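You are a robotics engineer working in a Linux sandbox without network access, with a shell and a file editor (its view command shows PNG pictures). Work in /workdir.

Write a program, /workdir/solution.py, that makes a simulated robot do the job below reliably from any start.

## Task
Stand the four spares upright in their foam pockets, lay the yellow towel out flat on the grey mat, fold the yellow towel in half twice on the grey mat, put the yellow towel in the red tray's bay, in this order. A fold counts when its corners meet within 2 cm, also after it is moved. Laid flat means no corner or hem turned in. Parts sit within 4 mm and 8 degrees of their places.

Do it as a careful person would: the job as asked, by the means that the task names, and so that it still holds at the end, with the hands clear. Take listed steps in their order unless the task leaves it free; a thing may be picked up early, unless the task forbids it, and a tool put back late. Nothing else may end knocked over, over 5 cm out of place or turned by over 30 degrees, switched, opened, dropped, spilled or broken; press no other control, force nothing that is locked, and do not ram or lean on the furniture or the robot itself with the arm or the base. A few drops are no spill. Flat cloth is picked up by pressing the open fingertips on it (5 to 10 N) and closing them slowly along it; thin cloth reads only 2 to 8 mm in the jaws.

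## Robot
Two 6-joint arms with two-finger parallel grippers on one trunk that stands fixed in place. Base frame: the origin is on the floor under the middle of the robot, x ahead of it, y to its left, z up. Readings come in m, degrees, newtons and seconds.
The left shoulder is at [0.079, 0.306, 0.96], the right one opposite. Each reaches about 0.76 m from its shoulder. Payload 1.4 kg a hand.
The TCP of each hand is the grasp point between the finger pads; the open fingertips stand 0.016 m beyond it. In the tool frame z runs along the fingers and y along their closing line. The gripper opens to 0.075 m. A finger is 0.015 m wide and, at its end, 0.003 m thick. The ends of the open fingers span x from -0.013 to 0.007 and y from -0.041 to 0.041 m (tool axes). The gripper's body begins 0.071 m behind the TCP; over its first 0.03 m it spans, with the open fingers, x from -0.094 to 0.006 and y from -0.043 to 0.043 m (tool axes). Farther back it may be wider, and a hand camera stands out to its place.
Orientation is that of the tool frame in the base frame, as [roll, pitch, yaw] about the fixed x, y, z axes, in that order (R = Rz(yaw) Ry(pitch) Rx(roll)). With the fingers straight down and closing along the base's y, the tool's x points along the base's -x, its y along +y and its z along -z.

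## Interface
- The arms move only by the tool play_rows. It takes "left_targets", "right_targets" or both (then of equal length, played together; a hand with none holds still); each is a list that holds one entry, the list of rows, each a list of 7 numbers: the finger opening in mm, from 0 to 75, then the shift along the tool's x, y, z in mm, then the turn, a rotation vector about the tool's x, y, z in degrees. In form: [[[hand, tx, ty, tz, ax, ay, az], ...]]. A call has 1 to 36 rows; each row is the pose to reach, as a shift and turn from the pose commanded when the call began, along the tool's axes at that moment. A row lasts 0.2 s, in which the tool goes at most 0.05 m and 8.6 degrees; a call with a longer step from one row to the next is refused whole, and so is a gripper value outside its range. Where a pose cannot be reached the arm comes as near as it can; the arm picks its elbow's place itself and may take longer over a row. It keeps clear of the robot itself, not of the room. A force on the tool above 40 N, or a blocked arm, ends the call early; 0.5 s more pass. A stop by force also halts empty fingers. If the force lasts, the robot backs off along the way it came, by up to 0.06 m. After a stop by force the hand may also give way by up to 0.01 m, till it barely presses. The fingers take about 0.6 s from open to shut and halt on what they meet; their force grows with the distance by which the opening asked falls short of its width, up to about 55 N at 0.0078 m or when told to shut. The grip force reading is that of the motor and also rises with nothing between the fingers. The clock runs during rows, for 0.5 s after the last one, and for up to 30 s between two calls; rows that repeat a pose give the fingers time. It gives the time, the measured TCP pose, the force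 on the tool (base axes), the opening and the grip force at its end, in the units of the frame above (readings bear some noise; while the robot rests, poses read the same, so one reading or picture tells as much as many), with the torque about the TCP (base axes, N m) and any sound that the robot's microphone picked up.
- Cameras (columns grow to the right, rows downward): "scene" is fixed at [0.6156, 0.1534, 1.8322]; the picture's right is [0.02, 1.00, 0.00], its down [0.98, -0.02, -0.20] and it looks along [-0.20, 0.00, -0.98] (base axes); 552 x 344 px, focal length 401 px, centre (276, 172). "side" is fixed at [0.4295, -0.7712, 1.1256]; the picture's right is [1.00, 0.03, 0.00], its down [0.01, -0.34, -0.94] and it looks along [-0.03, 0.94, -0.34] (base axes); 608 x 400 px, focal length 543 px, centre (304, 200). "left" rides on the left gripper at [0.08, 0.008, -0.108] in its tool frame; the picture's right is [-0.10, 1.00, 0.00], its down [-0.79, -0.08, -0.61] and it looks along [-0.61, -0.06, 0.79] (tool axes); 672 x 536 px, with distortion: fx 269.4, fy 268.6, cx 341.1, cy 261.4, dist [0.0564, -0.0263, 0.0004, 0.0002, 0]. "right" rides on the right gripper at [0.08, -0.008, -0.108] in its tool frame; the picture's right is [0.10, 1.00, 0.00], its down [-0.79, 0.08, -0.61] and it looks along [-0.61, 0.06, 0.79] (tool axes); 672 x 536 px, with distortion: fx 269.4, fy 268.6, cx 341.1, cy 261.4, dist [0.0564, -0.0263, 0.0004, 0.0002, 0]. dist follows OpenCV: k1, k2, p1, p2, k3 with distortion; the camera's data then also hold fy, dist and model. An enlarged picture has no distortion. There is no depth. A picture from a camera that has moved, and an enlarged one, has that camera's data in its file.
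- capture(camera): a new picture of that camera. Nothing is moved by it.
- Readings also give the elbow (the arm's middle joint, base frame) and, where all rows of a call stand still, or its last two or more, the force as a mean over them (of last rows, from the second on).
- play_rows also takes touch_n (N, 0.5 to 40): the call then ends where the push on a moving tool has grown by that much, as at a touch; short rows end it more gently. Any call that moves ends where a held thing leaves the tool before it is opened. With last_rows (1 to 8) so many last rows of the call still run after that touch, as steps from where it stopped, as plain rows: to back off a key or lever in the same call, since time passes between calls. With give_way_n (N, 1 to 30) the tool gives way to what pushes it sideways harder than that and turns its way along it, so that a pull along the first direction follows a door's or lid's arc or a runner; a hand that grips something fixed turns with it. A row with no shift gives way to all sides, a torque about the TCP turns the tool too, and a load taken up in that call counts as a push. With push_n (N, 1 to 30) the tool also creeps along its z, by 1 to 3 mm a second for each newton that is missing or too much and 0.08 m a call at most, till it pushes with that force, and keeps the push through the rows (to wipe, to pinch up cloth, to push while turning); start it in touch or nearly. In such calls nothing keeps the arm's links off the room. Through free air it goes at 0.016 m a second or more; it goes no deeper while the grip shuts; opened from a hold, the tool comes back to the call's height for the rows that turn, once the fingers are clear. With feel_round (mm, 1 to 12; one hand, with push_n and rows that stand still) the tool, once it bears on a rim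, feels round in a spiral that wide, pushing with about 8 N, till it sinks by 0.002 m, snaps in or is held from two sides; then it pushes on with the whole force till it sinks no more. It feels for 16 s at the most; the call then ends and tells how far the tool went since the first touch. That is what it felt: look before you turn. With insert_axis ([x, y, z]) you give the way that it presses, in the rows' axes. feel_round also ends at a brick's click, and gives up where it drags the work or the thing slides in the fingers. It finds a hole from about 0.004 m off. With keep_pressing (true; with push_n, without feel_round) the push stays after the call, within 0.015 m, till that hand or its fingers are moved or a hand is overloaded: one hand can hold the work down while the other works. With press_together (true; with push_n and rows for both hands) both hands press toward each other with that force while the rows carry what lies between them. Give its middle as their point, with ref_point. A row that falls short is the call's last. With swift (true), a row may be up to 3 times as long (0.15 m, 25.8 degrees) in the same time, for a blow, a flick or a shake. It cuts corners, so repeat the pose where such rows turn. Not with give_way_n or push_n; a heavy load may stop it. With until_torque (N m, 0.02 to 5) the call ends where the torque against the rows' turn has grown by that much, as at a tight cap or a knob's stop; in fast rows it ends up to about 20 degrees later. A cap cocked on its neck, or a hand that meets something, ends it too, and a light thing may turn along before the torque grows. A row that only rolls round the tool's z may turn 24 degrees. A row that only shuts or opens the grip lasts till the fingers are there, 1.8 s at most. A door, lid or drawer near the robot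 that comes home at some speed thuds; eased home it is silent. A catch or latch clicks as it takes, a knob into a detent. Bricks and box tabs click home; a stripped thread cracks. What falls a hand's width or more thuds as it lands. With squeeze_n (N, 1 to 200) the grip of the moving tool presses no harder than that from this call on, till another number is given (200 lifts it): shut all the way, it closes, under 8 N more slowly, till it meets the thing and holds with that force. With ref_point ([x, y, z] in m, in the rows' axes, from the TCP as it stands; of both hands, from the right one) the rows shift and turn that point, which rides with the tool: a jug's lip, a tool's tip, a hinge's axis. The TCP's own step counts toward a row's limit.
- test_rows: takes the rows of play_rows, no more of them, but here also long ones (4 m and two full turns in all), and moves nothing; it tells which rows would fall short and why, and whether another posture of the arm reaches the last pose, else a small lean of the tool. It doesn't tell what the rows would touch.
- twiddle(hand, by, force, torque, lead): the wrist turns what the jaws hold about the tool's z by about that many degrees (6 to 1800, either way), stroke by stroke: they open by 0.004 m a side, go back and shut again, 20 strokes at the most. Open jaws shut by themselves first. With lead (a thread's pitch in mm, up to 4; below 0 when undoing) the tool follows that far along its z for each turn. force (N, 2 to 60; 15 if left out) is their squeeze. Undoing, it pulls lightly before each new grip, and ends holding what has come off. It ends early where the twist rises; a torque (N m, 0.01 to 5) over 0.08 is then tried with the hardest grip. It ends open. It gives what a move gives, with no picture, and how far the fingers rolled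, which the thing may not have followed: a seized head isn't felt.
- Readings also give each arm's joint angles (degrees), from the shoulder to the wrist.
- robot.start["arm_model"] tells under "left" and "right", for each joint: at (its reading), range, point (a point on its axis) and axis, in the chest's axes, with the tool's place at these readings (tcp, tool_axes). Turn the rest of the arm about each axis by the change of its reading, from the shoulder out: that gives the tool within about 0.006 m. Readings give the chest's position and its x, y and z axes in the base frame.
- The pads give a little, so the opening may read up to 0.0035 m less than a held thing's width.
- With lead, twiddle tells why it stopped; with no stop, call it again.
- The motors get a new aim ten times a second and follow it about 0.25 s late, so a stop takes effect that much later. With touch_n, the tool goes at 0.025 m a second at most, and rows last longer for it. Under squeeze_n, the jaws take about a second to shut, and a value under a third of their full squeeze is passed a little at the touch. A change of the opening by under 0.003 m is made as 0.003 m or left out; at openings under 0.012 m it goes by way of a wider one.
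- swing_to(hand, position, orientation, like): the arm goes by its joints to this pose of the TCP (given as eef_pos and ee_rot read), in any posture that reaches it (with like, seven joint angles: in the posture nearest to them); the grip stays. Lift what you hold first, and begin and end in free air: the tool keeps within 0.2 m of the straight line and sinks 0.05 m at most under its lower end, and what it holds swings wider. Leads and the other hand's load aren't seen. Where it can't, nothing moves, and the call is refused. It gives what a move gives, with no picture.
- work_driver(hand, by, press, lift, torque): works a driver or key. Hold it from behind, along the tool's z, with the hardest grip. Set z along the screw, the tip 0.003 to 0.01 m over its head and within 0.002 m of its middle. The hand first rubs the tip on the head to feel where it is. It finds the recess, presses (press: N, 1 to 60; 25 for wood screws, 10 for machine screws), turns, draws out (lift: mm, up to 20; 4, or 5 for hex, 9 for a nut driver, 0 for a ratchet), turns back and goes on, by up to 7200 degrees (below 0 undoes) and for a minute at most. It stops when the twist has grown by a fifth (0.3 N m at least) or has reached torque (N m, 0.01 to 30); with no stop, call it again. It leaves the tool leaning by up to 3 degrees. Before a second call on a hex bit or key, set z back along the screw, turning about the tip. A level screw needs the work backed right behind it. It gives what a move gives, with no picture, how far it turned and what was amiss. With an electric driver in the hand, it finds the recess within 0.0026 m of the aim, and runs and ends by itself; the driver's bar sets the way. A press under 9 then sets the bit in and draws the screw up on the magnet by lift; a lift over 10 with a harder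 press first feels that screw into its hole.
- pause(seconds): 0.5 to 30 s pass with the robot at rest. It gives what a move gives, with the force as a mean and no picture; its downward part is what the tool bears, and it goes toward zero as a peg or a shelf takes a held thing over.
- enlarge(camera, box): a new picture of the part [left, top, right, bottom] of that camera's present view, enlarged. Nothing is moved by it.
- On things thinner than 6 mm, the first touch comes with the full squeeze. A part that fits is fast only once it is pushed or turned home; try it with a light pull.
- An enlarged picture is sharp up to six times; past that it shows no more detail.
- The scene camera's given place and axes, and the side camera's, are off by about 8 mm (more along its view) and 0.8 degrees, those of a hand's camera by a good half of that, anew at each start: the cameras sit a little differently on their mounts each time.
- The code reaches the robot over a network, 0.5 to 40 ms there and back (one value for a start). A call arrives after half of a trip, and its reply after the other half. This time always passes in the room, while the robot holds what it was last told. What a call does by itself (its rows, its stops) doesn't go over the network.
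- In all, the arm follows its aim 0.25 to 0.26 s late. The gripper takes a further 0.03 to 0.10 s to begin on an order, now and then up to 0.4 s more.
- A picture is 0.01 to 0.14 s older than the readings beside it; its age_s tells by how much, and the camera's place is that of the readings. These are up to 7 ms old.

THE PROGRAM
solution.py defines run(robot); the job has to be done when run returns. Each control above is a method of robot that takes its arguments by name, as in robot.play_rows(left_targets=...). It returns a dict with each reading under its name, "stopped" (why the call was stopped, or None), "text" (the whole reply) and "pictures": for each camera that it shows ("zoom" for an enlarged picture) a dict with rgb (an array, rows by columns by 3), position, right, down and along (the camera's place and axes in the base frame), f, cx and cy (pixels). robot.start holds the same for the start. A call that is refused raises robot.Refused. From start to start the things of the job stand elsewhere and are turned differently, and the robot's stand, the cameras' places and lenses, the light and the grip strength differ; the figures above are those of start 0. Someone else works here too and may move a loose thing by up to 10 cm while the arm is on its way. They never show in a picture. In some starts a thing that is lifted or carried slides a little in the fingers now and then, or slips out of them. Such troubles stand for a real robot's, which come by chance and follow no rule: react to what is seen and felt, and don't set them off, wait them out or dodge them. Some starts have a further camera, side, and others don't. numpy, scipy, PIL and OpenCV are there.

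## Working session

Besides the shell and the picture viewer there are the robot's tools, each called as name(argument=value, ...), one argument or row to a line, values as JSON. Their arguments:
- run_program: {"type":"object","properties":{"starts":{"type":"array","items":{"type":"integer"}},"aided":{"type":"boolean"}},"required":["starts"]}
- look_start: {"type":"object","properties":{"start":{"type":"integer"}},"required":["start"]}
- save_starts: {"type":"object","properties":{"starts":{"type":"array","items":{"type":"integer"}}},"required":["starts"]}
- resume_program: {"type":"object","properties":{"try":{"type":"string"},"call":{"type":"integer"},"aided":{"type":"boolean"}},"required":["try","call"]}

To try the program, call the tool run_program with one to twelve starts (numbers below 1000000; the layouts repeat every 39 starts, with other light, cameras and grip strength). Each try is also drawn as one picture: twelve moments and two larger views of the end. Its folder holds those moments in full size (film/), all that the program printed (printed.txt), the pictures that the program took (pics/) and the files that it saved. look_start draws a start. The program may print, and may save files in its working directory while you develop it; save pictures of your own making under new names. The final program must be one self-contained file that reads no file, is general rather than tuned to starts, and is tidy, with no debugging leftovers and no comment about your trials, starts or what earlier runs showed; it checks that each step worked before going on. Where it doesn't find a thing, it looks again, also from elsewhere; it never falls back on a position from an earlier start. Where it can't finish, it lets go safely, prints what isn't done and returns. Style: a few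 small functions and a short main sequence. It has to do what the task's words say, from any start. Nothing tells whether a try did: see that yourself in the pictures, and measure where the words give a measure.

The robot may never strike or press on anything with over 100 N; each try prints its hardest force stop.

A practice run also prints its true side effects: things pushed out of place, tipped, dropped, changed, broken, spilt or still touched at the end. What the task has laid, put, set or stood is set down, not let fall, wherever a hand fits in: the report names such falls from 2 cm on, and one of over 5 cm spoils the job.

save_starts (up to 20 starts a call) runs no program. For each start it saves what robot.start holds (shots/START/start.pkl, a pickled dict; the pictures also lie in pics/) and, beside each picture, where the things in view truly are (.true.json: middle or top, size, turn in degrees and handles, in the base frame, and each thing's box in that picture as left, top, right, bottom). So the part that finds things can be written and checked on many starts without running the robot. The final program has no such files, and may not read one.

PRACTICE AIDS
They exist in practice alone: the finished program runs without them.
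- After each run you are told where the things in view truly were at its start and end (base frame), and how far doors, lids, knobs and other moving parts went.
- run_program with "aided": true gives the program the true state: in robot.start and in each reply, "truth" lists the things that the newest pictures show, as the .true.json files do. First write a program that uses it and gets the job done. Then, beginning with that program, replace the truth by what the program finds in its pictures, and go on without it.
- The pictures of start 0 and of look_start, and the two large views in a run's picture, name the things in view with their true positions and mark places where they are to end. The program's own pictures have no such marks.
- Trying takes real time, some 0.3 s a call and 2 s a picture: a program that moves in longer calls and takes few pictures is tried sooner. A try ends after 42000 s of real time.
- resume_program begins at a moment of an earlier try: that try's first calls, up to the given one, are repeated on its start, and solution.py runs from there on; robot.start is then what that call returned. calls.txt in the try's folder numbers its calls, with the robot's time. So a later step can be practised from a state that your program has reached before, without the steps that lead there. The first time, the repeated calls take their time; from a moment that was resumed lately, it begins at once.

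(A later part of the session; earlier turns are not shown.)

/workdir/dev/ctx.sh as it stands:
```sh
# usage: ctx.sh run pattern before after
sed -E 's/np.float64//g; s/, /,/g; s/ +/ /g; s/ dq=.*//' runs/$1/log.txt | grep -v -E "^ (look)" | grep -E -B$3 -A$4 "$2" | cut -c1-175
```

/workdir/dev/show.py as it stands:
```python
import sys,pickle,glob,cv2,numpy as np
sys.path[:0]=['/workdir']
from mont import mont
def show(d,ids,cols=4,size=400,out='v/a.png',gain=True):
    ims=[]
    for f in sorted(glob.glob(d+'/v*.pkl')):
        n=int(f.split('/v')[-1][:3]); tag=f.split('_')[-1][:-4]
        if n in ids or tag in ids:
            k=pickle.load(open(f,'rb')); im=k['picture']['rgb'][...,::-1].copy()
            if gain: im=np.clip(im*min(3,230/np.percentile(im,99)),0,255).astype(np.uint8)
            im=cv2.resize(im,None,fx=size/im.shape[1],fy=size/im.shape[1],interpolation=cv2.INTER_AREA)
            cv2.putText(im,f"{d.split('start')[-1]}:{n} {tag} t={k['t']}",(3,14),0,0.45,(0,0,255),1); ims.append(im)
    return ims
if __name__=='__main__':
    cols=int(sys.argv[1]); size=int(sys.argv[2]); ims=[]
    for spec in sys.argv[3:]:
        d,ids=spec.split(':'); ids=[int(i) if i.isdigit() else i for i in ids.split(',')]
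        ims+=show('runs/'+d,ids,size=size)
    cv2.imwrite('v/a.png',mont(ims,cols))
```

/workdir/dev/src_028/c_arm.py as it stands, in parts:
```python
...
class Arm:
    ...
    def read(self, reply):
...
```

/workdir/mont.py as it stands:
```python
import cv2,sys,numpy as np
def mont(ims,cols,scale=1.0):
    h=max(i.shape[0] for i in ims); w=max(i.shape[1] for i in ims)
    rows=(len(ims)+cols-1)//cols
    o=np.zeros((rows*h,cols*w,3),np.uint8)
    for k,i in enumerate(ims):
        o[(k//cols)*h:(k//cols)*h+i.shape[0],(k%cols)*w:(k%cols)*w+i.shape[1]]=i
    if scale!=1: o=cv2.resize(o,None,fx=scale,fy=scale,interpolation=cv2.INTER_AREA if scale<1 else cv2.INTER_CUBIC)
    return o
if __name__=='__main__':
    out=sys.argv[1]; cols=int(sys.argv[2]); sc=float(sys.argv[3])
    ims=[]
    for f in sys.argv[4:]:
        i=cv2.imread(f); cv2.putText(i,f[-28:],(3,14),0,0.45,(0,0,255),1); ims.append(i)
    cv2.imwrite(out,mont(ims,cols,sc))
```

```bash
cd /workdir; cat dev/t46.py | head -40; python3 dev/t46.py 030; python3 dev/t46.py 027
```

```text
# corner offsets (B,C,D relative to A) in the bundle's own frame, per step
import sys,re,glob,ast,itertools,numpy as np
def rot(a): return np.array([[np.cos(a),-np.sin(a)],[np.sin(a),np.cos(a)]])
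for f in sorted(sum([glob.glob(f'runs/{r}_*/log.txt') for r in sys.argv[1:]],[])):
    step=None; order=None; out=[]; seen=set()
    for l in open(f):
        if l.startswith('STEP'): step=l.split()[1]; done=False; t=l.split()[2]
        m=re.search(r'(\[\[.*?\]\])',l) if l.startswith(('TOWEL','GLANCE')) else None
        if not m or step in (None,'spread_towel'): continue
        C=np.array(ast.literal_eval(m[1]),float); tag='end' if l.startswith('TOWEL') else ' '.join(l[7:].split(' [')[0].split()[:-1])
        if step=='fold_away':
            if tag=='drawn':
                far=np.argsort(C[:,2])[:2]; near=np.argsort(C[:,2])[2:]
                order=[max(far,key=lambda i:C[i,1]),max(near,key=lambda i:C[i,1]),min(near,key=lambda i:C[i,1]),min(far,key=lambda i:C[i,1])]
            if tag=='end' and order:
                A,B,Cc,D=C[order]; yaw=np.arctan2(*(A-D)[[1,0]])-np.pi/2; R=rot(yaw); A0=A
                print(f.split('/')[1],t,'fold1 B-A',((B-A)[:2]@R).round(),'C-D',((Cc-D)[:2]@R).round(),'yaw',round(np.degrees(yaw)))
            continue
        if not order or tag not in ('placed','let go','end','closed'): continue
        A,B,Cc,D=C[order]
        if step in('stow',) or step=='turn_bundle' and tag=='end': R=rot(np.pi/2)
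        s=[((p-A)[:2]@R).round().astype(int).tolist() for p in (B,Cc,D)]; sp=max(np.linalg.norm((a-b)[:2]) for a,b in itertools.combinations(C,2))
        if step=='fold_across' and tag=='closed': print('     closed C-D',((Cc-D)[:2]@R).round(), l.split(']]')[1].strip(), 'D',D); continue
        print(f"     {step[:6]:6} {tag:7} B,C,D {str(s):38} z {C[order][:,2].astype(int)} spread {sp:.0f}",'A moved '+str(((A-A0)[:2]@R).round()) if step=='fold_across' else '')
030_start11 421.8 fold1 B-A [-9. 13.] C-D [ 3. 11.] yaw -2
030_start11 674.8 fold1 B-A [-2.  8.] C-D [-3.  4.] yaw 1
030_start14 267.3 fold1 B-A [-2.  6.] C-D [-1.  9.] yaw -1
     closed C-D [4. 8.] {'left': ([-15, -139, 6], 0.0044)} D [  36. -165.    8.]
     fold_a placed  B,C,D [[-2, 6], [-1, 5], [-8, -16]]          z [ 3  9 23 38] spread 23 A moved [-1.  5.]
     fold_a let go  B,C,D [[-2, 5], [2, 5], [-1, -7]]            z [ 3  8 15 24] spread 12 A moved [-4.  8.]
     fold_a end     B,C,D [[-2, 5], [2, 5], [-1, -7]]            z [ 3  8 15 24] spread 12 A moved [-4.  8.]
030_start14 596.2 fold1 B-A [-3.  7.] C-D [-2.  7.] yaw 0
     closed C-D [-1.  2.] {'left': ([-10, -132, 5], 0.0059)} D [  44. -142.   15.]
     fold_a placed  B,C,D [[-3, 5], [-3, 6], [-2, -4]]           z [ 5 12 18 23] spread 10 A moved [-2.  5.]
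     fold_a let go  B,C,D [[-2, 5], [3, 6], [5, -6]]             z [ 5 12 17 21] spread 13 A moved [-5.  6.]
     fold_a end     B,C,D [[-2, 5], [3, 6], [5, -6]]             z [ 5 12 17 21] spread 13 A moved [-5.  6.]
030_start15 475.2 fold1 B-A [-6.  7.] C-D [-4. 10.] yaw -1
     closed C-D [9. 8.] {'left': ([-135, -126, 7], 0.006)} D [ -92. -149.    3.]
     fold_a placed  B,C,D [[-7, 7], [-2, 6], [-39, -24]]         z [ 6 13 22 58] spread 48 A moved [-1.  1.]
     fold_a let go  B,C,D [[-7, 6], [-2, 6], [-10, -4]]          z [ 5 12 18 31] spread 13 A moved [-1.  2.]
     fold_a end     B,C,D [[-7, 6], [-2, 6], [-10, -4]]          z [ 5 12 18 31] spread 13 A moved [-1.  2.]
     turn_b end     B,C,D [[-5, 6], [0, 6], [-6, 0]]             z [ 4  9 15 22] spread 8 
     stow   closed  B,C,D [[1, -7], [5, -3], [-3, -7]]           z [ 6 12 22 44] spread 9 
     stow   placed  B,C,D [[-1, -9], [6, 7], [-2, 14]]           z [20 18 35 54] spread 23 
     stow   end     B,C,D [[-6, 18], [2, 20], [-1, 16]]          z [ 7  7 12 25] spread 20 
030_start18 390.5 fold1 B-A [-1.  2.] C-D [24. 16.] yaw 0
030_start20 309.1 fold1 B-A [-1.  4.] C-D [-2.  8.] yaw -1
     closed C-D [2. 1.] {'left': ([-118, -122, 7], 0.0062)} D [ -61. -140.   14.]
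     fold_a placed  B,C,D [[-3, 3], [4, 9], [-3, 2]]             z [ 6 12 31 47] spread 10 A moved [ 0. -4.]
     fold_a let go  B,C,D [[-2, 3], [5, 13], [12, 5]]            z [ 3  9 14 15] spread 14 A moved [ 0. -4.]
     fold_a end     B,C,D [[-2, 3], [5, 13], [12, 5]]            z [ 3  9 14 15] spread 14 A moved [ 0. -4.]
     turn_b end     B,C,D [[-5, 4], [4, 14], [15, 6]]            z [ 4  6 12 15] spread 20 
     stow   closed  B,C,D [[-4, 4], [-2, 11], [14, 11]]          z [13 23 37 46] spread 19 
     stow   placed  B,C,D [[-5, 7], [-4, 18], [13, 22]]          z [18 26 38 46] spread 26 
     stow   end     B,C,D [[-2, 6], [-1, 24], [17, 17]]          z [ 7 12 12 16] spread 24 
030_start24 474.6 fold1 B-A [-13.  13.] C-D [5. 8.] yaw -2
030_start25 165.9 fold1 B-A [-63.  98.] C-D [78.  2.] yaw -37
030_start25 357.3 fold1 B-A [-2.  5.] C-D [1. 7.] yaw -2
     closed C-D [ 2. 10.] {'left': ([-91, -152, 6], 0.0068)} D [ -42. -163.   16.]
     fold_a placed  B,C,D [[-2, 2], [4, -1], [-2, -29]]          z [ 3 10 28 42] spread 31 A moved [-6.  3.]
     fold_a let go  B,C,D [[-3, 3], [8, 7], [4, -7]]             z [ 3  8 13 25] spread 15 A moved [-6.  3.]
     fold_a end     B,C,D [[-3, 3], [8, 7], [4, -7]]             z [ 3  8 13 25] spread 15 A moved [-6.  3.]
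     turn_b end     B,C,D [[-2, 4], [9, 9], [5, -4]]             z [ 3  8 12 22] spread 14 
     stow   closed  B,C,D [[6, -8], [9, -2], [4, -6]]            z [12 21 35 35] spread 10 
     stow   placed  B,C,D [[5, -5], [10, 6], [4, 2]]             z [12 22 34 35] spread 12 
     stow   end     B,C,D [[-2, 2], [10, 16], [9, 9]]            z [ 7 12 11 25] spread 19 
030_start25 690.0 fold1 B-A [-6. 12.] C-D [-2.  9.] yaw -1
030_start46 614.0 fold1 B-A [-6.  4.] C-D [-2. 11.] yaw -2
     fold_a end     B,C,D [[-5, 4], [-1, -362], [2, -374]]       z [ 5 11 18  3] spread 378 A moved [0. 0.]
     fold_a end     B,C,D [[-5, 4], [0, -361], [3, -373]]        z [ 5 11 18  3] spread 377 A moved [0. 0.]
     fold_a end     B,C,D [[-5, 4], [0, -361], [4, -372]]        z [ 5 11 18  3] spread 376 A moved [0. 0.]
030_start8 364.8 fold1 B-A [1. 4.] C-D [-3.  7.] yaw -1
     closed C-D [5. 7.] {'left': ([-100, -127, 6], 0.006)} D [ -54. -153.    4.]
     fold_a placed  B,C,D [[1, 4], [2, -3], [-23, -30]]          z [ 4 10 30 56] spread 42 A moved [-2.  3.]
     fold_a let go  B,C,D [[1, 5], [3, 6], [1, -6]]              z [ 4 10 16 24] spread 12 A moved [-2.  3.]
     fold_a end     B,C,D [[1, 5], [3, 6], [1, -6]]              z [ 4 10 16 24] spread 12 A moved [-2.  3.]
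     turn_b end     B,C,D [[1, 4], [4, 5], [4, -5]]              z [ 3  9 15 21] spread 10 
     stow   closed  B,C,D [[2, 2], [4, 5], [3, 3]]               z [15 27 37 41] spread 6 
     stow   placed  B,C,D [[2, 6], [5, 13], [4, 12]]             z [16 27 37 41] spread 14 
     stow   end     B,C,D [[-2, 4], [2, 17], [0, 15]]            z [ 7 12 17 23] spread 17 
027_start39 482.7 fold1 B-A [2. 7.] C-D [23. 17.] yaw -4
027_start40 471.3 fold1 B-A [-5.  8.] C-D [-4.  3.] yaw -2
     closed C-D [1. 4.] {'left': ([-135, -136, 7], 0.0056)} D [ -78. -155.    8.]
     fold_a placed  B,C,D [[-5, 7], [3, 2], [-2, -5]]            z [ 3 10 20 24] spread 12 A moved [-2.  4.]
     fold_a let go  B,C,D [[-5, 7], [3, 2], [2, -4]]             z [ 3 10 13 19] spread 13 A moved [-2.  4.]
     fold_a end     B,C,D [[-5, 7], [3, 2], [2, -4]]             z [ 3 10 13 19] spread 13 A moved [-2.  4.]
     turn_b end     B,C,D [[-6, 7], [3, 3], [5, -5]]             z [ 3 10 14 19] spread 16 
     stow   closed  B,C,D [[-1, -6], [5, 0], [4, -9]]            z [10 16 36 45] spread 10 
     stow   placed  B,C,D [[1, -5], [10, 14], [9, 10]]           z [ 6 10 36 45] spread 21 
     stow   end     B,C,D [[-3, -3], [8, 11], [6, 9]]            z [ 7 12 37 44] spread 18 
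027_start41 386.0 fold1 B-A [-0.  4.] C-D [4. 3.] yaw -1
     closed C-D [8. 2.] {'left': ([-111, -140, 8], 0.006)} D [ -60. -160.    3.]
     fold_a placed  B,C,D [[0, 4], [13, -2], [0, -11]]           z [ 3 12 17 22] spread 16 A moved [0. 0.]
     fold_a let go  B,C,D [[0, 3], [13, -3], [1, -13]]           z [ 3 12 17 23] spread 16 A moved [-1.  4.]
     fold_a end     B,C,D [[0, 3], [13, -3], [1, -13]]           z [ 3 12 17 23] spread 16 A moved [-1.  4.]
027_start42 464.2 fold1 B-A [1. 7.] C-D [6. 4.] yaw -2
     closed C-D [14.  5.] {'left': ([-122, -118, 7], 0.0043)} D [ -74. -140.    5.]
     fold_a placed  B,C,D [[1, 5], [11, 7], [-19, -23]]          z [ 3 12 26 54] spread 42 A moved [-2. -2.]
     fold_a let go  B,C,D [[1, 4], [13, 8], [0, -6]]             z [ 3 10 15 23] spread 19 A moved [-2. -1.]
     fold_a end     B,C,D [[1, 4], [13, 8], [0, -6]]             z [ 3 10 15 23] spread 19 A moved [-2. -1.]
027_start44 398.6 fold1 B-A [-1.  5.] C-D [2. 1.] yaw -2
     closed C-D [8. 4.] {'left': ([-74, -140, 6], 0.0044)} D [ -23. -171.    3.]
     fold_a placed  B,C,D [[-1, 2], [6, 5], [-18, -28]]          z [ 3 11 18 57] spread 41 A moved [-0.  3.]
     fold_a let go  B,C,D [[-1, 2], [7, 5], [3, -7]]             z [ 3 10 16 21] spread 13 A moved [-0.  3.]
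     fold_a end     B,C,D [[-1, 2], [7, 5], [3, -7]]             z [ 3 10 16 21] spread 13 A moved [-0.  3.]
     turn_b end     B,C,D [[-1, 2], [7, 5], [5, -6]]             z [ 3  9 15 21] spread 11 
     stow   closed  B,C,D [[-1, 2], [4, 5], [1, 3]]              z [16 25 35 37] spread 6 
     stow   placed  B,C,D [[-1, 6], [4, 12], [1, 11]]            z [19 28 36 39] spread 13 
     stow   end     B,C,D [[0, 4], [11, 6], [9, 1]]              z [ 7 12 16 23] spread 13 
027_start48 443.9 fold1 B-A [-2.  8.] C-D [7. 6.] yaw 2
     closed C-D [ 2. -9.] {'left': ([6, -127, 6], 0.0063)} D [  53. -142.   10.]
     fold_a placed  B,C,D [[-2, 4], [0, 29], [-10, -15]]         z [ 3  7 20 43] spread 45 A moved [-2. -8.]
     fold_a let go  B,C,D [[-2, 5], [10, 33], [-6, 1]]           z [ 3  7 15 37] spread 35 A moved [-1. -9.]
     fold_a end     B,C,D [[-2, 5], [10, 33], [-6, 1]]           z [ 3  7 15 37] spread 35 A moved [-1. -9.]
027_start49 370.9 fold1 B-A [-6.  7.] C-D [2. 3.] yaw -2
     closed C-D [13.  2.] {'left': ([-136, -132, 7], 0.0067)} D [ -96. -160.    3.]
     fold_a placed  B,C,D [[-6, 5], [5, 14], [-13, 0]]           z [ 3  9 13 30] spread 23 A moved [-6. -2.]
     fold_a let go  B,C,D [[-5, 5], [9, 14], [-7, 1]]            z [ 3  9 12 22] spread 21 A moved [-7. -2.]
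     fold_a end     B,C,D [[-5, 5], [9, 14], [-7, 1]]            z [ 3  9 12 22] spread 21 A moved [-7. -2.]
027_start53 540.6 fold1 B-A [-0.  9.] C-D [-1.  1.] yaw -1
     closed C-D [9. 4.] {'left': ([-19, -146, 7], 0.0054)} D [  32. -169.    4.]
     fold_a placed  B,C,D [[-2, 8], [3, -1], [-9, -7]]           z [ 3 10 24 29] spread 17 A moved [2. 2.]
     fold_a let go  B,C,D [[-2, 8], [4, 0], [-4, -8]]            z [ 3 10 18 23] spread 16 A moved [1. 8.]
     fold_a end     B,C,D [[-2, 8], [4, 0], [-4, -8]]            z [ 3 10 18 23] spread 16 A moved [1. 8.]
     turn_b end     B,C,D [[-3, 7], [5, 0], [-2, -8]]            z [ 3 10 16 22] spread 15 
     stow   closed  B,C,D [[-2, -5], [7, -5], [0, -7]]           z [11 30 36 37] spread 9 
     stow   placed  B,C,D [[-2, 1], [7, 3], [0, 2]]              z [14 33 39 41] spread 9 
     stow   end     B,C,D [[-7, 13], [0, 10], [-6, 6]]           z [ 7 13 20 26] spread 15 
027_start58 461.7 fold1 B-A [8. 5.] C-D [3. 2.] yaw -5
```

```bash
cd /workdir; cat dev/t48.py | head -30; python3 - <<'E'
import re,glob
ids=[]
for d in sorted(glob.glob('runs/030_*')):
    L=open(d+'/log.txt').read().split('\n')
    for i,l in enumerate(L):
        if l.startswith('TOWEL'): tw=l
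        if l.startswith('stretch'): st=l
        if l.startswith('flat?'):
            a=float(l.split(']')[1].split()[1])
            nxt=[x for x in L[i:] if x.startswith(('STEP','RESULT','END'))][0]
            if a>0.8: print(d[5:],tw.split()[1],re.sub(r'np.float64','',st)[8:],'|',l[6:].split(' -0.')[0][:75], 'open',tw.split('open')[1].split()[0],nxt.split()[1])
E
```

```text
import sys,re,glob,ast,numpy as np
rows=[]
for f in sorted(sum([glob.glob(f'runs/{r}_*/log.txt') for r in sys.argv[1:]],[])):
    last=None
    for l in open(f):
        if l.startswith('TOWEL'): last=l
        if l.startswith('flat?') and last and 'TRUE' in last:
            m=re.match(r'flat\? \[(.*?)\] (\S+) (\S+) (\S+) (\[.*?\])',l)
            if float(m[3])<.95: continue
            C=np.array(ast.literal_eval(re.search(r'TRUE (\[\[.*\]\])',last)[1])); d=ast.literal_eval(last.split('=')[-1])
            loss=max(275-d[0],375-d[1],275-d[2],375-d[3])
            rows.append((float(m[4]),f"missing {float(m[4])*1000:4.0f} area {m[3]:5} flaw {ast.literal_eval(m[5])[-1]} yaw {m[2]:5} size {(np.array(m[1].split(),float)*1000).round()} | open {last.split('open ')[1].split()[0]:4} loss {loss:3} z {C[:,2].max():2} {f.split('/')[1].replace('start','')}:{last.split()[1]}"))
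for r in sorted(rows): print(r[1])
030_start11 41 0.33 0.311 [(0.0), (0.0)] | [0.2772 0.379 ] 1.4 0.98 0.0217 [0.7, 1.0, 1.0, 1.1] open 0.99 spread_towel
030_start11 45 0.364 0.351 [(0.0), (180.0)] | [0.2896 0.3818] -3.8 0.993 0.0179 [0.6, 0.8, 1.0, 2.6] open 0.98 spread_towel
030_start11 49 0.359 0.345 [(0.0), (180.0)] | [0.2796 0.3787] 0.5 1.005 0.0085 [0.5, 0.8, 0.8, 1.0] open 1.0 fold_away
030_start11 70 0.346 0.33 [(180.0), (180.0)] | [0.246  0.3792] -3.9 0.842 0.0235 [0.6, 0.7, 1.8, 2.3] open 0.84 spread_towel
030_start11 74 0.36 0.346 [(0.0), (180.0)] | [0.278  0.3778] 1.5 0.994 0.0113 [0.8, 0.8, 1.1, 1.4] open 1.0 fold_away
030_start14 25 0.358 0.34 [(180.0), (180.0)] | [0.2753 0.3748] -2.4 0.953 0.034 [0.7, 0.8, 1.0, 1.6] open 0.96 spread_towel
030_start14 29 0.347 0.326 [(0.0), (180.0)] | [0.2803 0.3813] 2.7 0.958 0.0413 [0.8, 0.8, 0.9, 1.5] open 0.95 spread_towel
030_start14 41 0.361 0.349 [(0.0), (180.0)] | [0.2799 0.3787] 2.9 0.997 0.0121 [0.6, 0.8, 0.9, 1.0] open 0.99 fold_away
030_start14 73 0.372 0.35 [(87.0), (105.0)] | [0.283  0.3776] -6.4 0.981 0.0178 [0.8, 0.8, 1.3, 1.7] open 0.98 spread_towel
030_start14 77 0.355 0.343 [(0.0), (180.0)] | [0.2812 0.3804] 1.0 1.017 0.0113 [0.6, 0.9, 0.9, 1.0] open 1.0 fold_away
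030_start15 109 0.38 0.354 [(180.0), (180.0)] | [0.2751 0.3825] -3.9 1.003 0.0161 [0.6, 0.6, 0.7, 1.9] open 1.0 spread_towel
030_start15 113 0.367 0.35 [(0.0), (180.0)] | [0.2797 0.375 ] -2.9 0.99 0.0334 [0.6, 0.9, 0.9, 2.5] open 0.99 spread_towel
030_start15 119 0.329 0.312 [(0.0), (180.0)] | [0.2815 0.376 ] -2.3 0.999 0.0102 [0.6, 0.7, 0.9, 1.0] open 0.99 fold_away
030_start18 120 0.346 0.332 [(89.0), (180.0)] | [0.2807 0.3756] 4.8 0.996 0.0095 [0.4, 0.8, 0.8, 1.1] open 1.0 fold_away
030_start20 26 0.332 0.312 [(180.0), (180.0)] | [0.2798 0.3785] -1.5 0.996 0.0118 [0.4, 0.9, 1.0, 1.1] open 0.99 fold_away
030_start20 28 0.332 0.312 [(180.0), (180.0)] | [0.2798 0.3785] -1.5 0.996 0.0118 [0.4, 0.9, 1.0, 1.1] open 0.99 fold_away
030_start20 30 0.332 0.312 [(180.0), (180.0)] | [0.2798 0.3785] -1.5 0.996 0.0118 [0.4, 0.9, 1.0, 1.1] open 0.99 fold_away
030_start20 32 0.332 0.312 [(180.0), (180.0)] | [0.2798 0.3786] -1.5 0.996 0.0117 [0.4, 0.9, 1.0, 1.1] open 0.99 spread_towel
030_start20 36 0.367 0.349 [(0.0), (180.0)] | [0.279  0.3763] open 1.0 spread_towel
030_start20 40 0.367 0.349 [(0.0), (180.0)] | [0.2773 0.3775] 4.7 0.993 0.0108 [0.5, 0.7, 0.8, 1.1] open 1.0 fold_away
030_start20 44 0.367 0.349 [(0.0), (180.0)] | [0.2786 0.378 ] 2.7 0.988 0.0155 [0.7, 0.8, 1.0, 1.4] open 0.99 spread_towel
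030_start20 47 0.367 0.349 [(0.0), (180.0)] | [0.2786 0.378 ] 2.7 0.988 0.0176 [0.7, 0.8, 1.0, 1.3] open 0.99 spread_towel
030_start20 51 0.367 0.349 [(0.0), (180.0)] | [0.2819 0.3762] 2.7 0.991 0.0196 [0.7, 1.0, 1.0, 1.7] open 1.0 spread_towel
030_start20 55 0.367 0.349 [(0.0), (180.0)] | [0.2816 0.3763] 2.7 0.991 0.0195 [0.7, 0.9, 1.0, 1.8] open 1.0 spread_towel
030_start20 58 0.367 0.349 [(0.0), (180.0)] | [0.2778 0.3777] 1.7 0.988 0.0133 [0.7, 1.0, 1.0, 1.1] open 0.97 fold_away
030_start20 93 0.309 0.297 [(180.0), (180.0)] | [0.2738 0.3579] open 0.87 spread_towel
030_start20 97 0.317 0.304 [(0.0), (180.0)] | [0.2767 0.3556] 0.1 0.861 0.0811 [0.7, 0.8, 1.1, 2.9] open 0.86 spread_towel
030_start20 101 0.317 0.304 [(0.0), (180.0)] | [0.277  0.3556] 0.1 0.861 0.0811 [0.7, 0.8, 1.1, 2.9] open 0.86 spread_towel
030_start23 22 0.39 0.364 [(90.0), (180.0)] | [0.281 0.377] 0.8 0.998 0.0248 [0.7, 0.9, 1.2, 2.7] open 1.0 spread_towel
030_start23 26 0.34 0.328 [(0.0), (180.0)] | [0.2801 0.372 ] 3.5 0.975 0.0356 [0.8, 0.9, 2.3, 2.6] open 0.97 spread_towel
030_start23 30 0.366 0.352 [(0.0), (180.0)] | [0.2806 0.3758] 0.2 0.998 0.0263 [0.6, 0.8, 0.9, 2.9] open 0.99 spread_towel
030_start23 34 0.361 0.337 [(0.0), (180.0)] | [0.2789 0.3736] 1.3 0.978 0.0346 [0.6, 0.8, 0.9, 1.4] open 0.97 spread_towel
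030_start23 38 0.327 0.314 [(0.0), (180.0)] | [0.2807 0.3692] 3.8 0.973 0.0252 [0.7, 0.8, 0.9, 1.9] open 0.97 spread_towel
030_start23 42 0.357 0.334 [(0.0), (180.0)] | [0.2783 0.373 ] 1.3 0.976 0.0364 [0.7, 0.8, 0.9, 1.9] open 0.97 spread_towel
030_start23 46 0.325 0.312 [(0.0), (180.0)] | [0.2812 0.369 ] 3.3 0.97 0.0279 [0.6, 0.8, 0.9, 1.9] open 0.98 spread_towel
030_start23 50 0.356 0.331 [(0.0), (180.0)] | [0.2791 0.3706] 0.5 0.973 0.0403 [0.5, 0.6, 1.0, 2.2] open 0.97 spread_towel
030_start23 54 0.34 0.313 [(0.0), (180.0)] | [0.2802 0.3686] 4.1 0.968 0.0271 [0.5, 0.9, 1.1, 2.1] open 0.97 spread_towel
030_start23 58 0.352 0.331 [(0.0), (180.0)] | [0.2807 0.3725] 1.0 0.975 0.0395 [0.7, 0.9, 0.9, 2.0] open 0.97 spread_towel
030_start23 62 0.341 0.315 [(0.0), (180.0)] | [0.2806 0.3677] 3.4 0.973 0.0268 [0.6, 0.7, 0.9, 2.0] open 0.97 spread_towel
030_start23 66 0.353 0.33 [(0.0), (180.0)] | [0.2796 0.3743] 1.5 0.958 0.0416 [0.6, 0.7, 0.8, 3.7] open 0.95 spread_towel
030_start23 70 0.365 0.349 [(0.0), (180.0)] | [0.28   0.3796] 0.5 1.003 0.0299 [0.6, 0.9, 0.9, 1.7] open 1.0 spread_towel
030_start23 74 0.337 0.325 [(0.0), (180.0)] | [0.2819 0.3697] 4.0 0.972 0.0322 [1.0, 1.6, 1.9, 2.4] open 0.97 spread_towel
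030_start23 78 0.333 0.307 [(0.0), (180.0)] | [0.2781 0.3783] 4.3 0.999 0.0086 [0.5, 0.7, 0.8, 1.2] open 1.0 fold_away
030_start23 80 0.333 0.307 [(0.0), (180.0)] | [0.2781 0.3783] 4.3 0.999 0.0088 [0.5, 0.7, 0.8, 1.2] open 1.0 fold_away
030_start23 82 0.333 0.307 [(0.0), (180.0)] | [0.2781 0.3783] 4.3 0.999 0.0088 [0.5, 0.7, 0.8, 1.2] open 1.0 fold_away
030_start23 84 0.333 0.307 [(0.0), (180.0)] | [0.2782 0.3781] 4.4 0.999 0.0084 [0.6, 0.7, 0.8, 1.1] open 1.0 spread_towel
030_start23 92 0.364 0.344 [(0.0), (180.0)] | [0.2808 0.3445] 0.9 0.807 0.0567 [0.6, 0.9, 2.7, 2.9] open 0.82 Thu
030_start24 93 0.356 0.34 [(180.0), (180.0)] | [0.2767 0.3748] 0.9 0.94 0.0258 [0.7, 0.9, 0.9, 1.4] open 0.95 spread_towel
030_start24 97 0.362 0.345 [(0.0), (180.0)] | [0.2794 0.3756] 4.1 0.978 0.0231 [0.7, 0.8, 1.2, 2.6] open 0.99 spread_towel
030_start24 101 0.342 0.327 [(0.0), (180.0)] | [0.2762 0.377 ] 0.7 0.979 0.01 [0.5, 0.7, 0.8, 0.9] open 0.98 spread_towel
030_start24 105 0.36 0.343 [(0.0), (180.0)] | [0.2773 0.3756] 2.9 0.99 0.0094 [0.6, 0.6, 0.7, 1.0] open 1.0 fold_away
030_start25 26 0.332 0.315 [(0.0), (180.0)] | [0.2772 0.3793] open 0.97 spread_towel
030_start25 30 0.394 0.369 [(0.0), (180.0)] | [0.2798 0.381 ] 0.1 1.005 0.0108 [0.8, 0.8, 1.2, 1.2] open 1.0 fold_away
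030_start25 43 0.387 0.364 [(180.0), (180.0)] | [0.2783 0.3609] -7.6 0.824 0.0585 [0.9, 1.2, 1.2, 2.5] open 0.83 spread_towel
030_start25 47 0.357 0.332 [(0.0), (180.0)] | [0.2791 0.3803] 1.4 1.003 0.0107 [0.7, 0.8, 0.9, 1.0] open 1.0 fold_away
030_start25 78 0.345 0.331 [(0.0), (68.0)] | [0.2826 0.361 ] 8.3 0.877 0.0537 [0.4, 1.1, 2.4, 3.1] open 0.87 spread_towel
030_start25 82 0.316 0.291 [(0.0), (180.0)] | [0.2797 0.3775] 1.0 1.005 0.0311 [0.7, 0.8, 0.9, 2.9] open 0.97 spread_towel
030_start25 86 0.349 0.323 [(0.0), (180.0)] | [0.2802 0.3796] 0.7 1.012 0.009 [0.5, 0.7, 0.7, 0.8] open 1.0 fold_away
030_start46 114 0.357 0.336 [(0.0), (180.0)] | [0.279  0.3607] open 0.84 spread_towel
030_start46 128 0.381 0.358 [(180.0), (77.0)] | [0.2797 0.3797] 5.7 0.986 0.0148 [0.6, 0.6, 0.9, 1.1] open 0.98 spread_towel
030_start46 132 0.37 0.358 [(0.0), (180.0)] | [0.2781 0.3812] 0.0 1.004 0.0093 [0.5, 0.9, 0.9, 1.2] open 1.0 fold_away
030_start8 26 0.343 0.32 [(0.0), (180.0)] | [0.2787 0.3772] 2.7 0.993 0.0239 [0.4, 0.6, 0.6, 1.0] open 0.98 spread_towel
030_start8 30 0.358 0.343 [(0.0), (180.0)] | [0.2796 0.3748] 1.4 0.98 0.0171 [0.6, 0.8, 0.8, 0.9] open 0.98 spread_towel
030_start8 34 0.356 0.344 [(0.0), (180.0)] | [0.2788 0.3765] -2.9 0.987 0.0277 [0.6, 0.9, 0.9, 0.9] open 0.98 spread_towel
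030_start8 38 0.356 0.34 [(0.0), (180.0)] | [0.2784 0.3806] 2.7 0.981 0.0297 [0.8, 0.9, 1.0, 1.9] open 0.98 spread_towel
030_start8 42 0.357 0.346 [(0.0), (180.0)] | [0.2748 0.376 ] 0.7 0.976 0.0233 [0.8, 0.8, 0.9, 1.1] open 0.98 spread_towel
030_start8 46 0.352 0.339 [(0.0), (180.0)] | [0.2784 0.3765] 2.2 0.977 0.0167 [0.6, 0.8, 0.8, 0.9] open 0.97 spread_towel
030_start8 50 0.383 0.356 [(0.0), (180.0)] | [0.2806 0.3784] -2.6 1.009 0.0132 [0.6, 0.9, 1.0, 1.1] open 1.0 fold_away
```

```bash
cd /workdir; python3 dev/show.py 5 400 030_start15:109,113 030_start24:93,97,101 030_start8:26,30,34,38,42 030_start23:22,30,38,42,46 030_start11:41,45 030_start14:25,29,73
```

```text
(no output)
```

View /workdir/v/a.png

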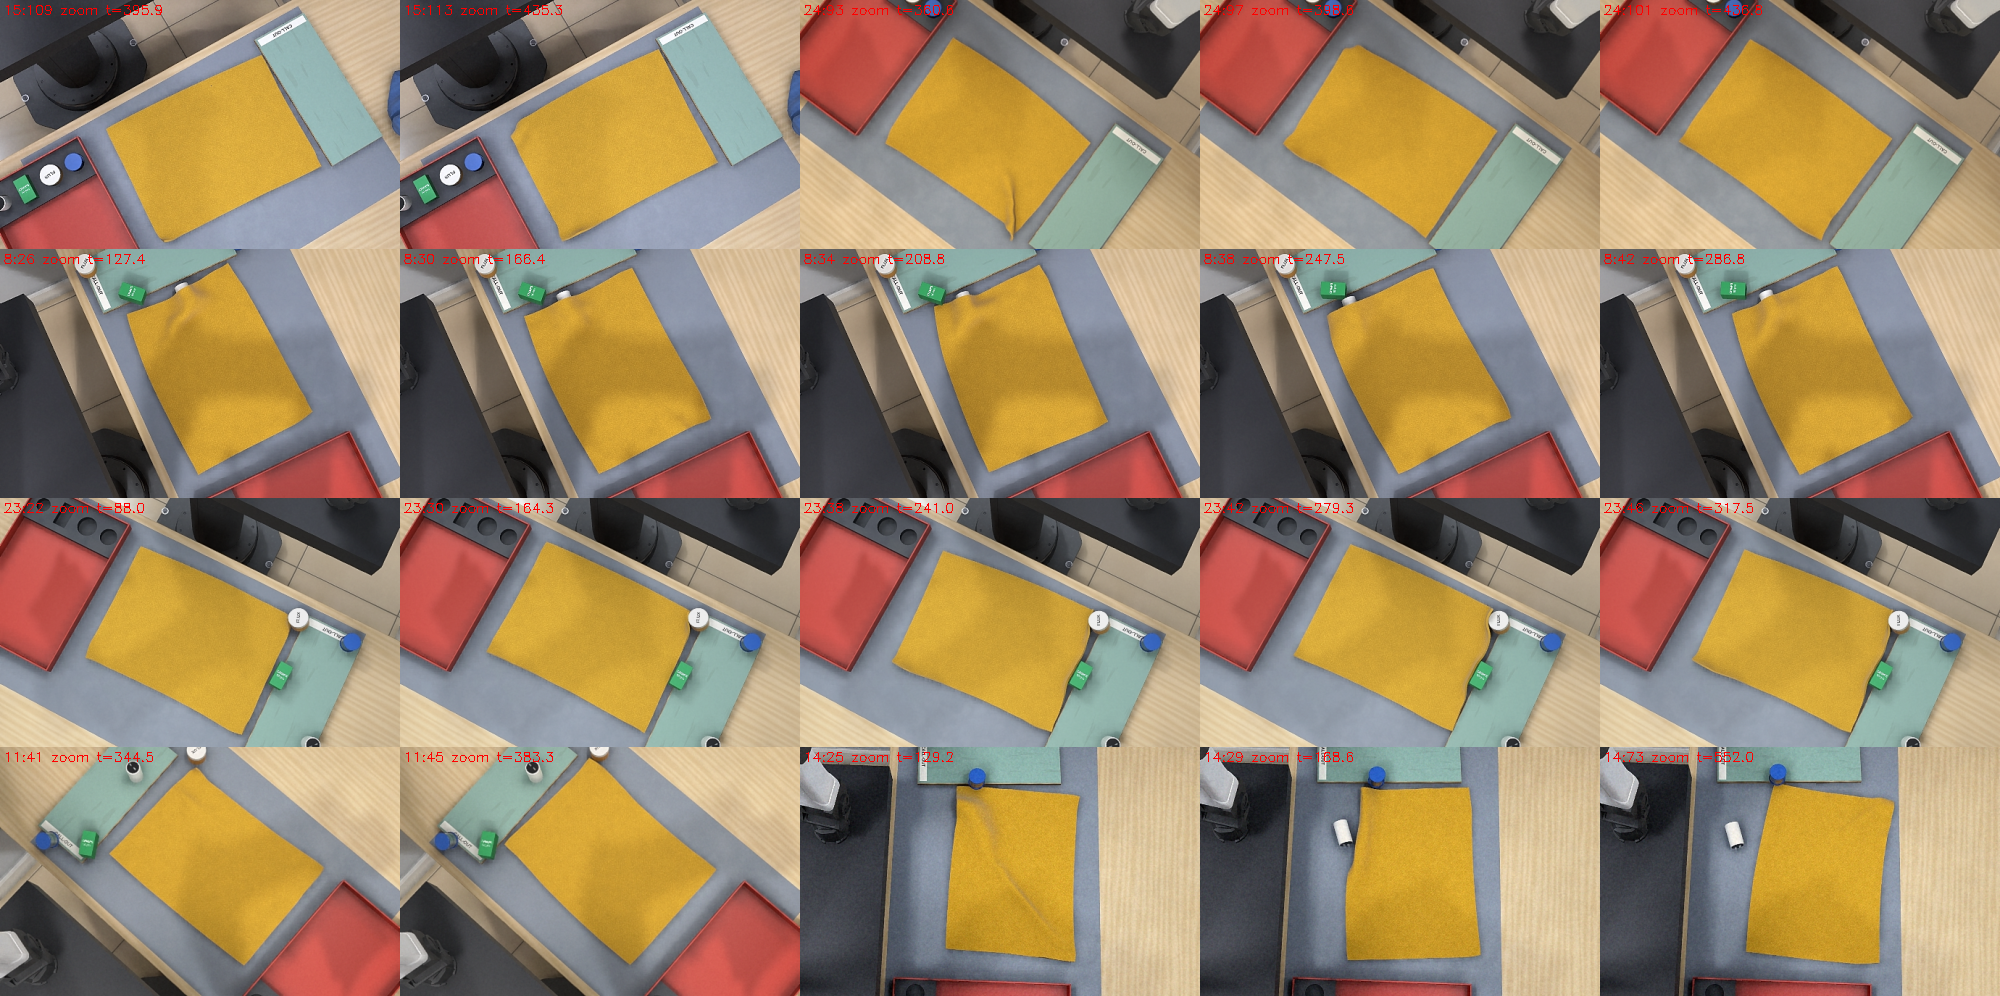

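```bash
cd /workdir; sh dev/ctx.sh 030_start18 "STEP fold_away 390" 0 48 | grep -E "GLANCE|view|FOLD|lean|grip|t=41" ; sh dev/ctx.sh 027_start39 "STEP fold_away 482" 0 52 | grep -E "GLANCE|view|FOLD|lean|grip"; sh dev/ctx.sh 030_start24 "STEP fold_away 474" 0 52 | grep -E "GLANCE|view|FOLD|lean|grip"; cat dev/corner.py
```

```text
pinch left [-165,158,0] [0.9965 0.0836 0. ] 0.0 True 0.0195 pitch 0 lean 6
pinch right [-136,-185,0] [0.9965 0.0836 0. ] 0.0 True 0.0155 pitch 0 lean 8
 view 122 left
 view 123 right
 grip 404.3 [(0.008,24.2),(0.0064,23.2)] None
GLANCE closed 404.3 [[-131,-200,5],[137,-173,3],[102,194,5],[-158,177,4]] {'left': ([-152,160,4],0.008),'right': ([-130,-185,3],0.0064)}
 view 124 zoom
GLANCE drawn 408.7 [[-245,-184,140],[-48,-179,3],[-49,189,4],[-246,191,145]] {'left': ([-244,173,144],0.0024),'right': ([-244,-172,141],0.0024)}
FOLD left start [-165,171,3] end [-52,187,3] b [-50,187,0] w 0.0024
FOLD right start [-133,-199,3] end [-49,-177,3] b [-60,-164,0] w 0.0024
 t=412.2 left p=[0.3893 0.3737 0.8055] e=[ 4.4 1. -0. ] r=[ 0. -1.7 0.1] tilt=26 F=[-4.1 0.5 -0.4] w=0.0024 g=52.8
 t=412.2 right p=[0.417 0.0274 0.781 ] e=[ 7.6 5.7 10.7] r=[ 1. -1.8 -0.1] tilt=17 F=[2. 1.6 1.4] w=0.0024 g=53.8
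GLANCE arched 412.2 [[-47,-154,71],[-48,-179,3],[-49,189,3],[-96,204,72]] {'left': ([-97,187,70],0.0024),'right': ([-69,-159,46],0.0024)}
 view 125 left
 view 126 right
 t=415.0 left p=[0.4334 0.3709 0.7512] e=[-3.2 -2.1 5.2] r=[-0. 1.1 0.2] tilt=27 F=[-6.4 -0.1 3.9] w=0.0024 g=53.1
 t=415.0 right p=[0.4262 0.0254 0.7504] e=[0.3 3.6 4.4] r=[ 0.7 -0.5 0.3] tilt=18 F=[-4.2 -1.3 3.1] w=0.0024 g=53.2
 t=415.8 left p=[0.4314 0.3706 0.75 ] e=[-5.2 -2.5 4. ] r=[ 0. 1.3 -0.2] tilt=27 F=[ 3.4 -1.7 5.1] w=0.0024 g=52.7
 t=415.8 right p=[0.4273 0.0255 0.749 ] e=[1.4 3.7 3. ] r=[ 0.9 -0.4 0.4] tilt=18 F=[-2.8 -0.4 2.7] w=0.0024 g=53.1
GLANCE placed 415.8 [[-66,-179,12],[-47,-179,3],[-43,188,3],[-52,202,16]] {'left': ([-55,184,15],0.0024),'right': ([-59,-161,14],0.0024)}
 lean [(27.0),(8.0)]
 grip 416.8 [(0.0152,0.1),(0.0152,0.4)] None
 t=417.5 left p=[0.4383 0.3725 0.7484] e=[-0.3 0.1 -1.7] r=[-0.3 0.1 -0.7] tilt=25 F=[ 0.2 -1. -1.8] w=0.0152 g=0.1
 t=417.5 right p=[0.4311 0.0183 0.7468] e=[ -7.6 -5.3 -12.8] r=[-1.7 1.7 0.4] tilt=17 F=[-0.2 0.8 -1.5] w=0.0152 g=0.0
 t=419.7 left p=[0.4754 0.3732 0.7993] e=[2. 0.5 1.4] r=[-0.2 -0.4 0.2] tilt=16 F=[-0.8 -0.2 -2. ] w=0.0304 g=0.0
 t=419.7 right p=[0.4595 0.0214 0.8153] e=[ 1.1 -2.3 3.2] r=[-0.2 0.2 -0.2] tilt=20 F=[ 1.6 0.9 -1.7] w=0.0304 g=0.0
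GLANCE let go 419.7 [[-25,-164,32],[-49,-180,3],[-46,191,3],[-47,193,12]] {}
 view 127 zoom
 view 128 zoom
pinch left [-189,204,0] [ 0.9988 -0.0485 0. ] 0.0 True 0.018 pitch 0 lean 7
pinch right [-212,-140,0] [ 0.9988 -0.0485 0. ] 0.0 True 0.018 pitch 0 lean 7
 view 105 left
 view 106 right
 grip 497.5 [(0.0086,23.0),(0.0029,55.4)] None
GLANCE closed 497.5 [[-201,-151,15],[32,-170,6],[81,198,7],[-181,219,5]] {'left': ([-178,203,4],0.0086),'right': ([-201,-138,1],0.0029)}
 view 107 zoom
GLANCE drawn 501.8 [[-272,-160,151],[-105,-177,6],[-74,193,6],[-272,204,147]] {'left': ([-270,190,144],0.0023),'right': ([-272,-148,140],0.0029)}
FOLD left start [-187,217,3] end [-76,191,3] b [-74,184,0] w 0.0023
FOLD right start [-208,-153,3] end [-107,-173,3] b [-113,-158,0] w 0.0029
GLANCE arched 505.3 [[-121,-165,51],[-106,-177,6],[-74,193,6],[-117,202,73]] {'left': ([-120,188,71],0.0023),'right': ([-124,-150,41],0.0029)}
 view 108 left
 view 109 right
GLANCE placed 508.9 [[-110,-170,22],[-96,-178,3],[-66,191,2],[-72,199,20]] {'left': ([-78,184,18],0.0023),'right': ([-111,-155,14],0.0029)}
 lean [(28.0),(13.0)]
 grip 510.3 [(0.0164,0.2),(0.0158,0.0)] None
GLANCE let go 513.1 [[-67,-162,14],[-91,-178,3],[-68,191,3],[-66,198,12]] {}
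 view 110 zoom
 view 111 zoom
 view 112 zoom
 view 113 zoom
pinch left [-158,179,0] [0.9987 0.0501 0. ] 0.0 True 0.0195 pitch 0 lean 6
pinch right [-141,-167,0] [0.9987 0.0501 0. ] 0.0 True 0.0155 pitch 0 lean 8
 view 107 left
 view 108 right
 grip 489.1 [(0.0083,30.0),(0.007,19.6)] None
GLANCE closed 489.1 [[127,-162,12],[-136,-182,6],[-154,197,2],[113,202,7]] {'left': ([-149,180,4],0.0083),'right': ([-138,-165,2],0.007)}
 view 109 zoom
GLANCE drawn 493.5 [[-13,-162,11],[-208,-167,142],[-211,207,140],[-9,205,7]] {'left': ([-210,192,143],0.0035),'right': ([-210,-152,142],0.0025)}
FOLD left start [-157,193,3] end [-11,204,3] b [-9,203,0] w 0.0035
FOLD right start [-138,-180,3] end [-15,-160,3] b [-26,-147,0] w 0.0025
GLANCE arched 497.2 [[-16,-162,11],[-30,-153,39],[-57,220,67],[-9,205,7]] {'left': ([-58,205,70],0.0035),'right': ([-35,-142,38],0.0025)}
 view 110 left
 view 111 right
GLANCE placed 500.8 [[-14,-164,2],[-23,-158,17],[-14,219,12],[-4,205,6]] {'left': ([-15,203,14],0.0037),'right': ([-25,-144,18],0.0025)}
 lean [(29.0),(13.0)]
 grip 502.6 [(0.0168,0.1),(0.0165,0.0)] None
GLANCE let go 505.5 [[-15,-164,7],[-10,-156,16],[-15,218,12],[-2,205,6]] {}
 view 112 zoom
 view 113 zoom
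 view 114 zoom
import sys,pickle,glob,cv2,numpy as np
sys.path[:0]=['/workdir']
from mont import mont
for _f in sorted(glob.glob('/workdir/src/[a-z]_*.py')): exec(compile(open(_f).read(),_f,'exec'))
# usage: bundle.py cols half(mm) run:ids  -> top-down rectified crop around towel with true corners
cols=int(sys.argv[1]); half=int(sys.argv[2])/1000; ims=[]; N=380
for spec in sys.argv[3:]:
    d,ids=spec.split(':')
    for n in ids.split(','):
        k=pickle.load(open(glob.glob(f'runs/{d}/v{int(n):03d}_*.pkl')[0],'rb')); v=View(k['picture'],k['pose'])
        t=k['truth']['yellow towel']; mat=Rect(*k['bench']['mat']); M=np.array(k['truth']['grey mat']['top'])
        tb=lambda P: mat.centre+(np.array(P)-M)@mat.axes.T
        c=tb(t['own_corners']).mean(0); g=np.linspace(half,-half,N); G=np.stack(np.meshgrid(g,g,indexing='ij'),-1); G=np.dstack([G[...,0]+c[0],G[...,1]+c[1],np.full((N,N),0.748)])
        px=v.project(G).astype(np.float32); im=cv2.remap(v.rgb,px[...,0],px[...,1],cv2.INTER_CUBIC)[...,::-1]; im=np.clip(im*min(3,240/np.percentile(im,99)),0,255).astype(np.uint8).copy()
        for i,p in enumerate(tb(t['own_corners'])):
            q=v.on_level(v.project(p[None]),0.748)[0]; u=(c[1]+half-q[1])/2/half*N; w=(c[0]+half-q[0])/2/half*N
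            cv2.circle(im,(int(u),int(w)),2,[(255,0,0),(0,160,0),(0,0,255),(255,0,255)][i],-1)
        cv2.putText(im,f"{d.split('start')[-1]}:{n} t={k['t']}",(3,14),0,0.45,(0,0,255),1); ims.append(im)
cv2.imwrite('v/a.png',mont(ims,cols))
```

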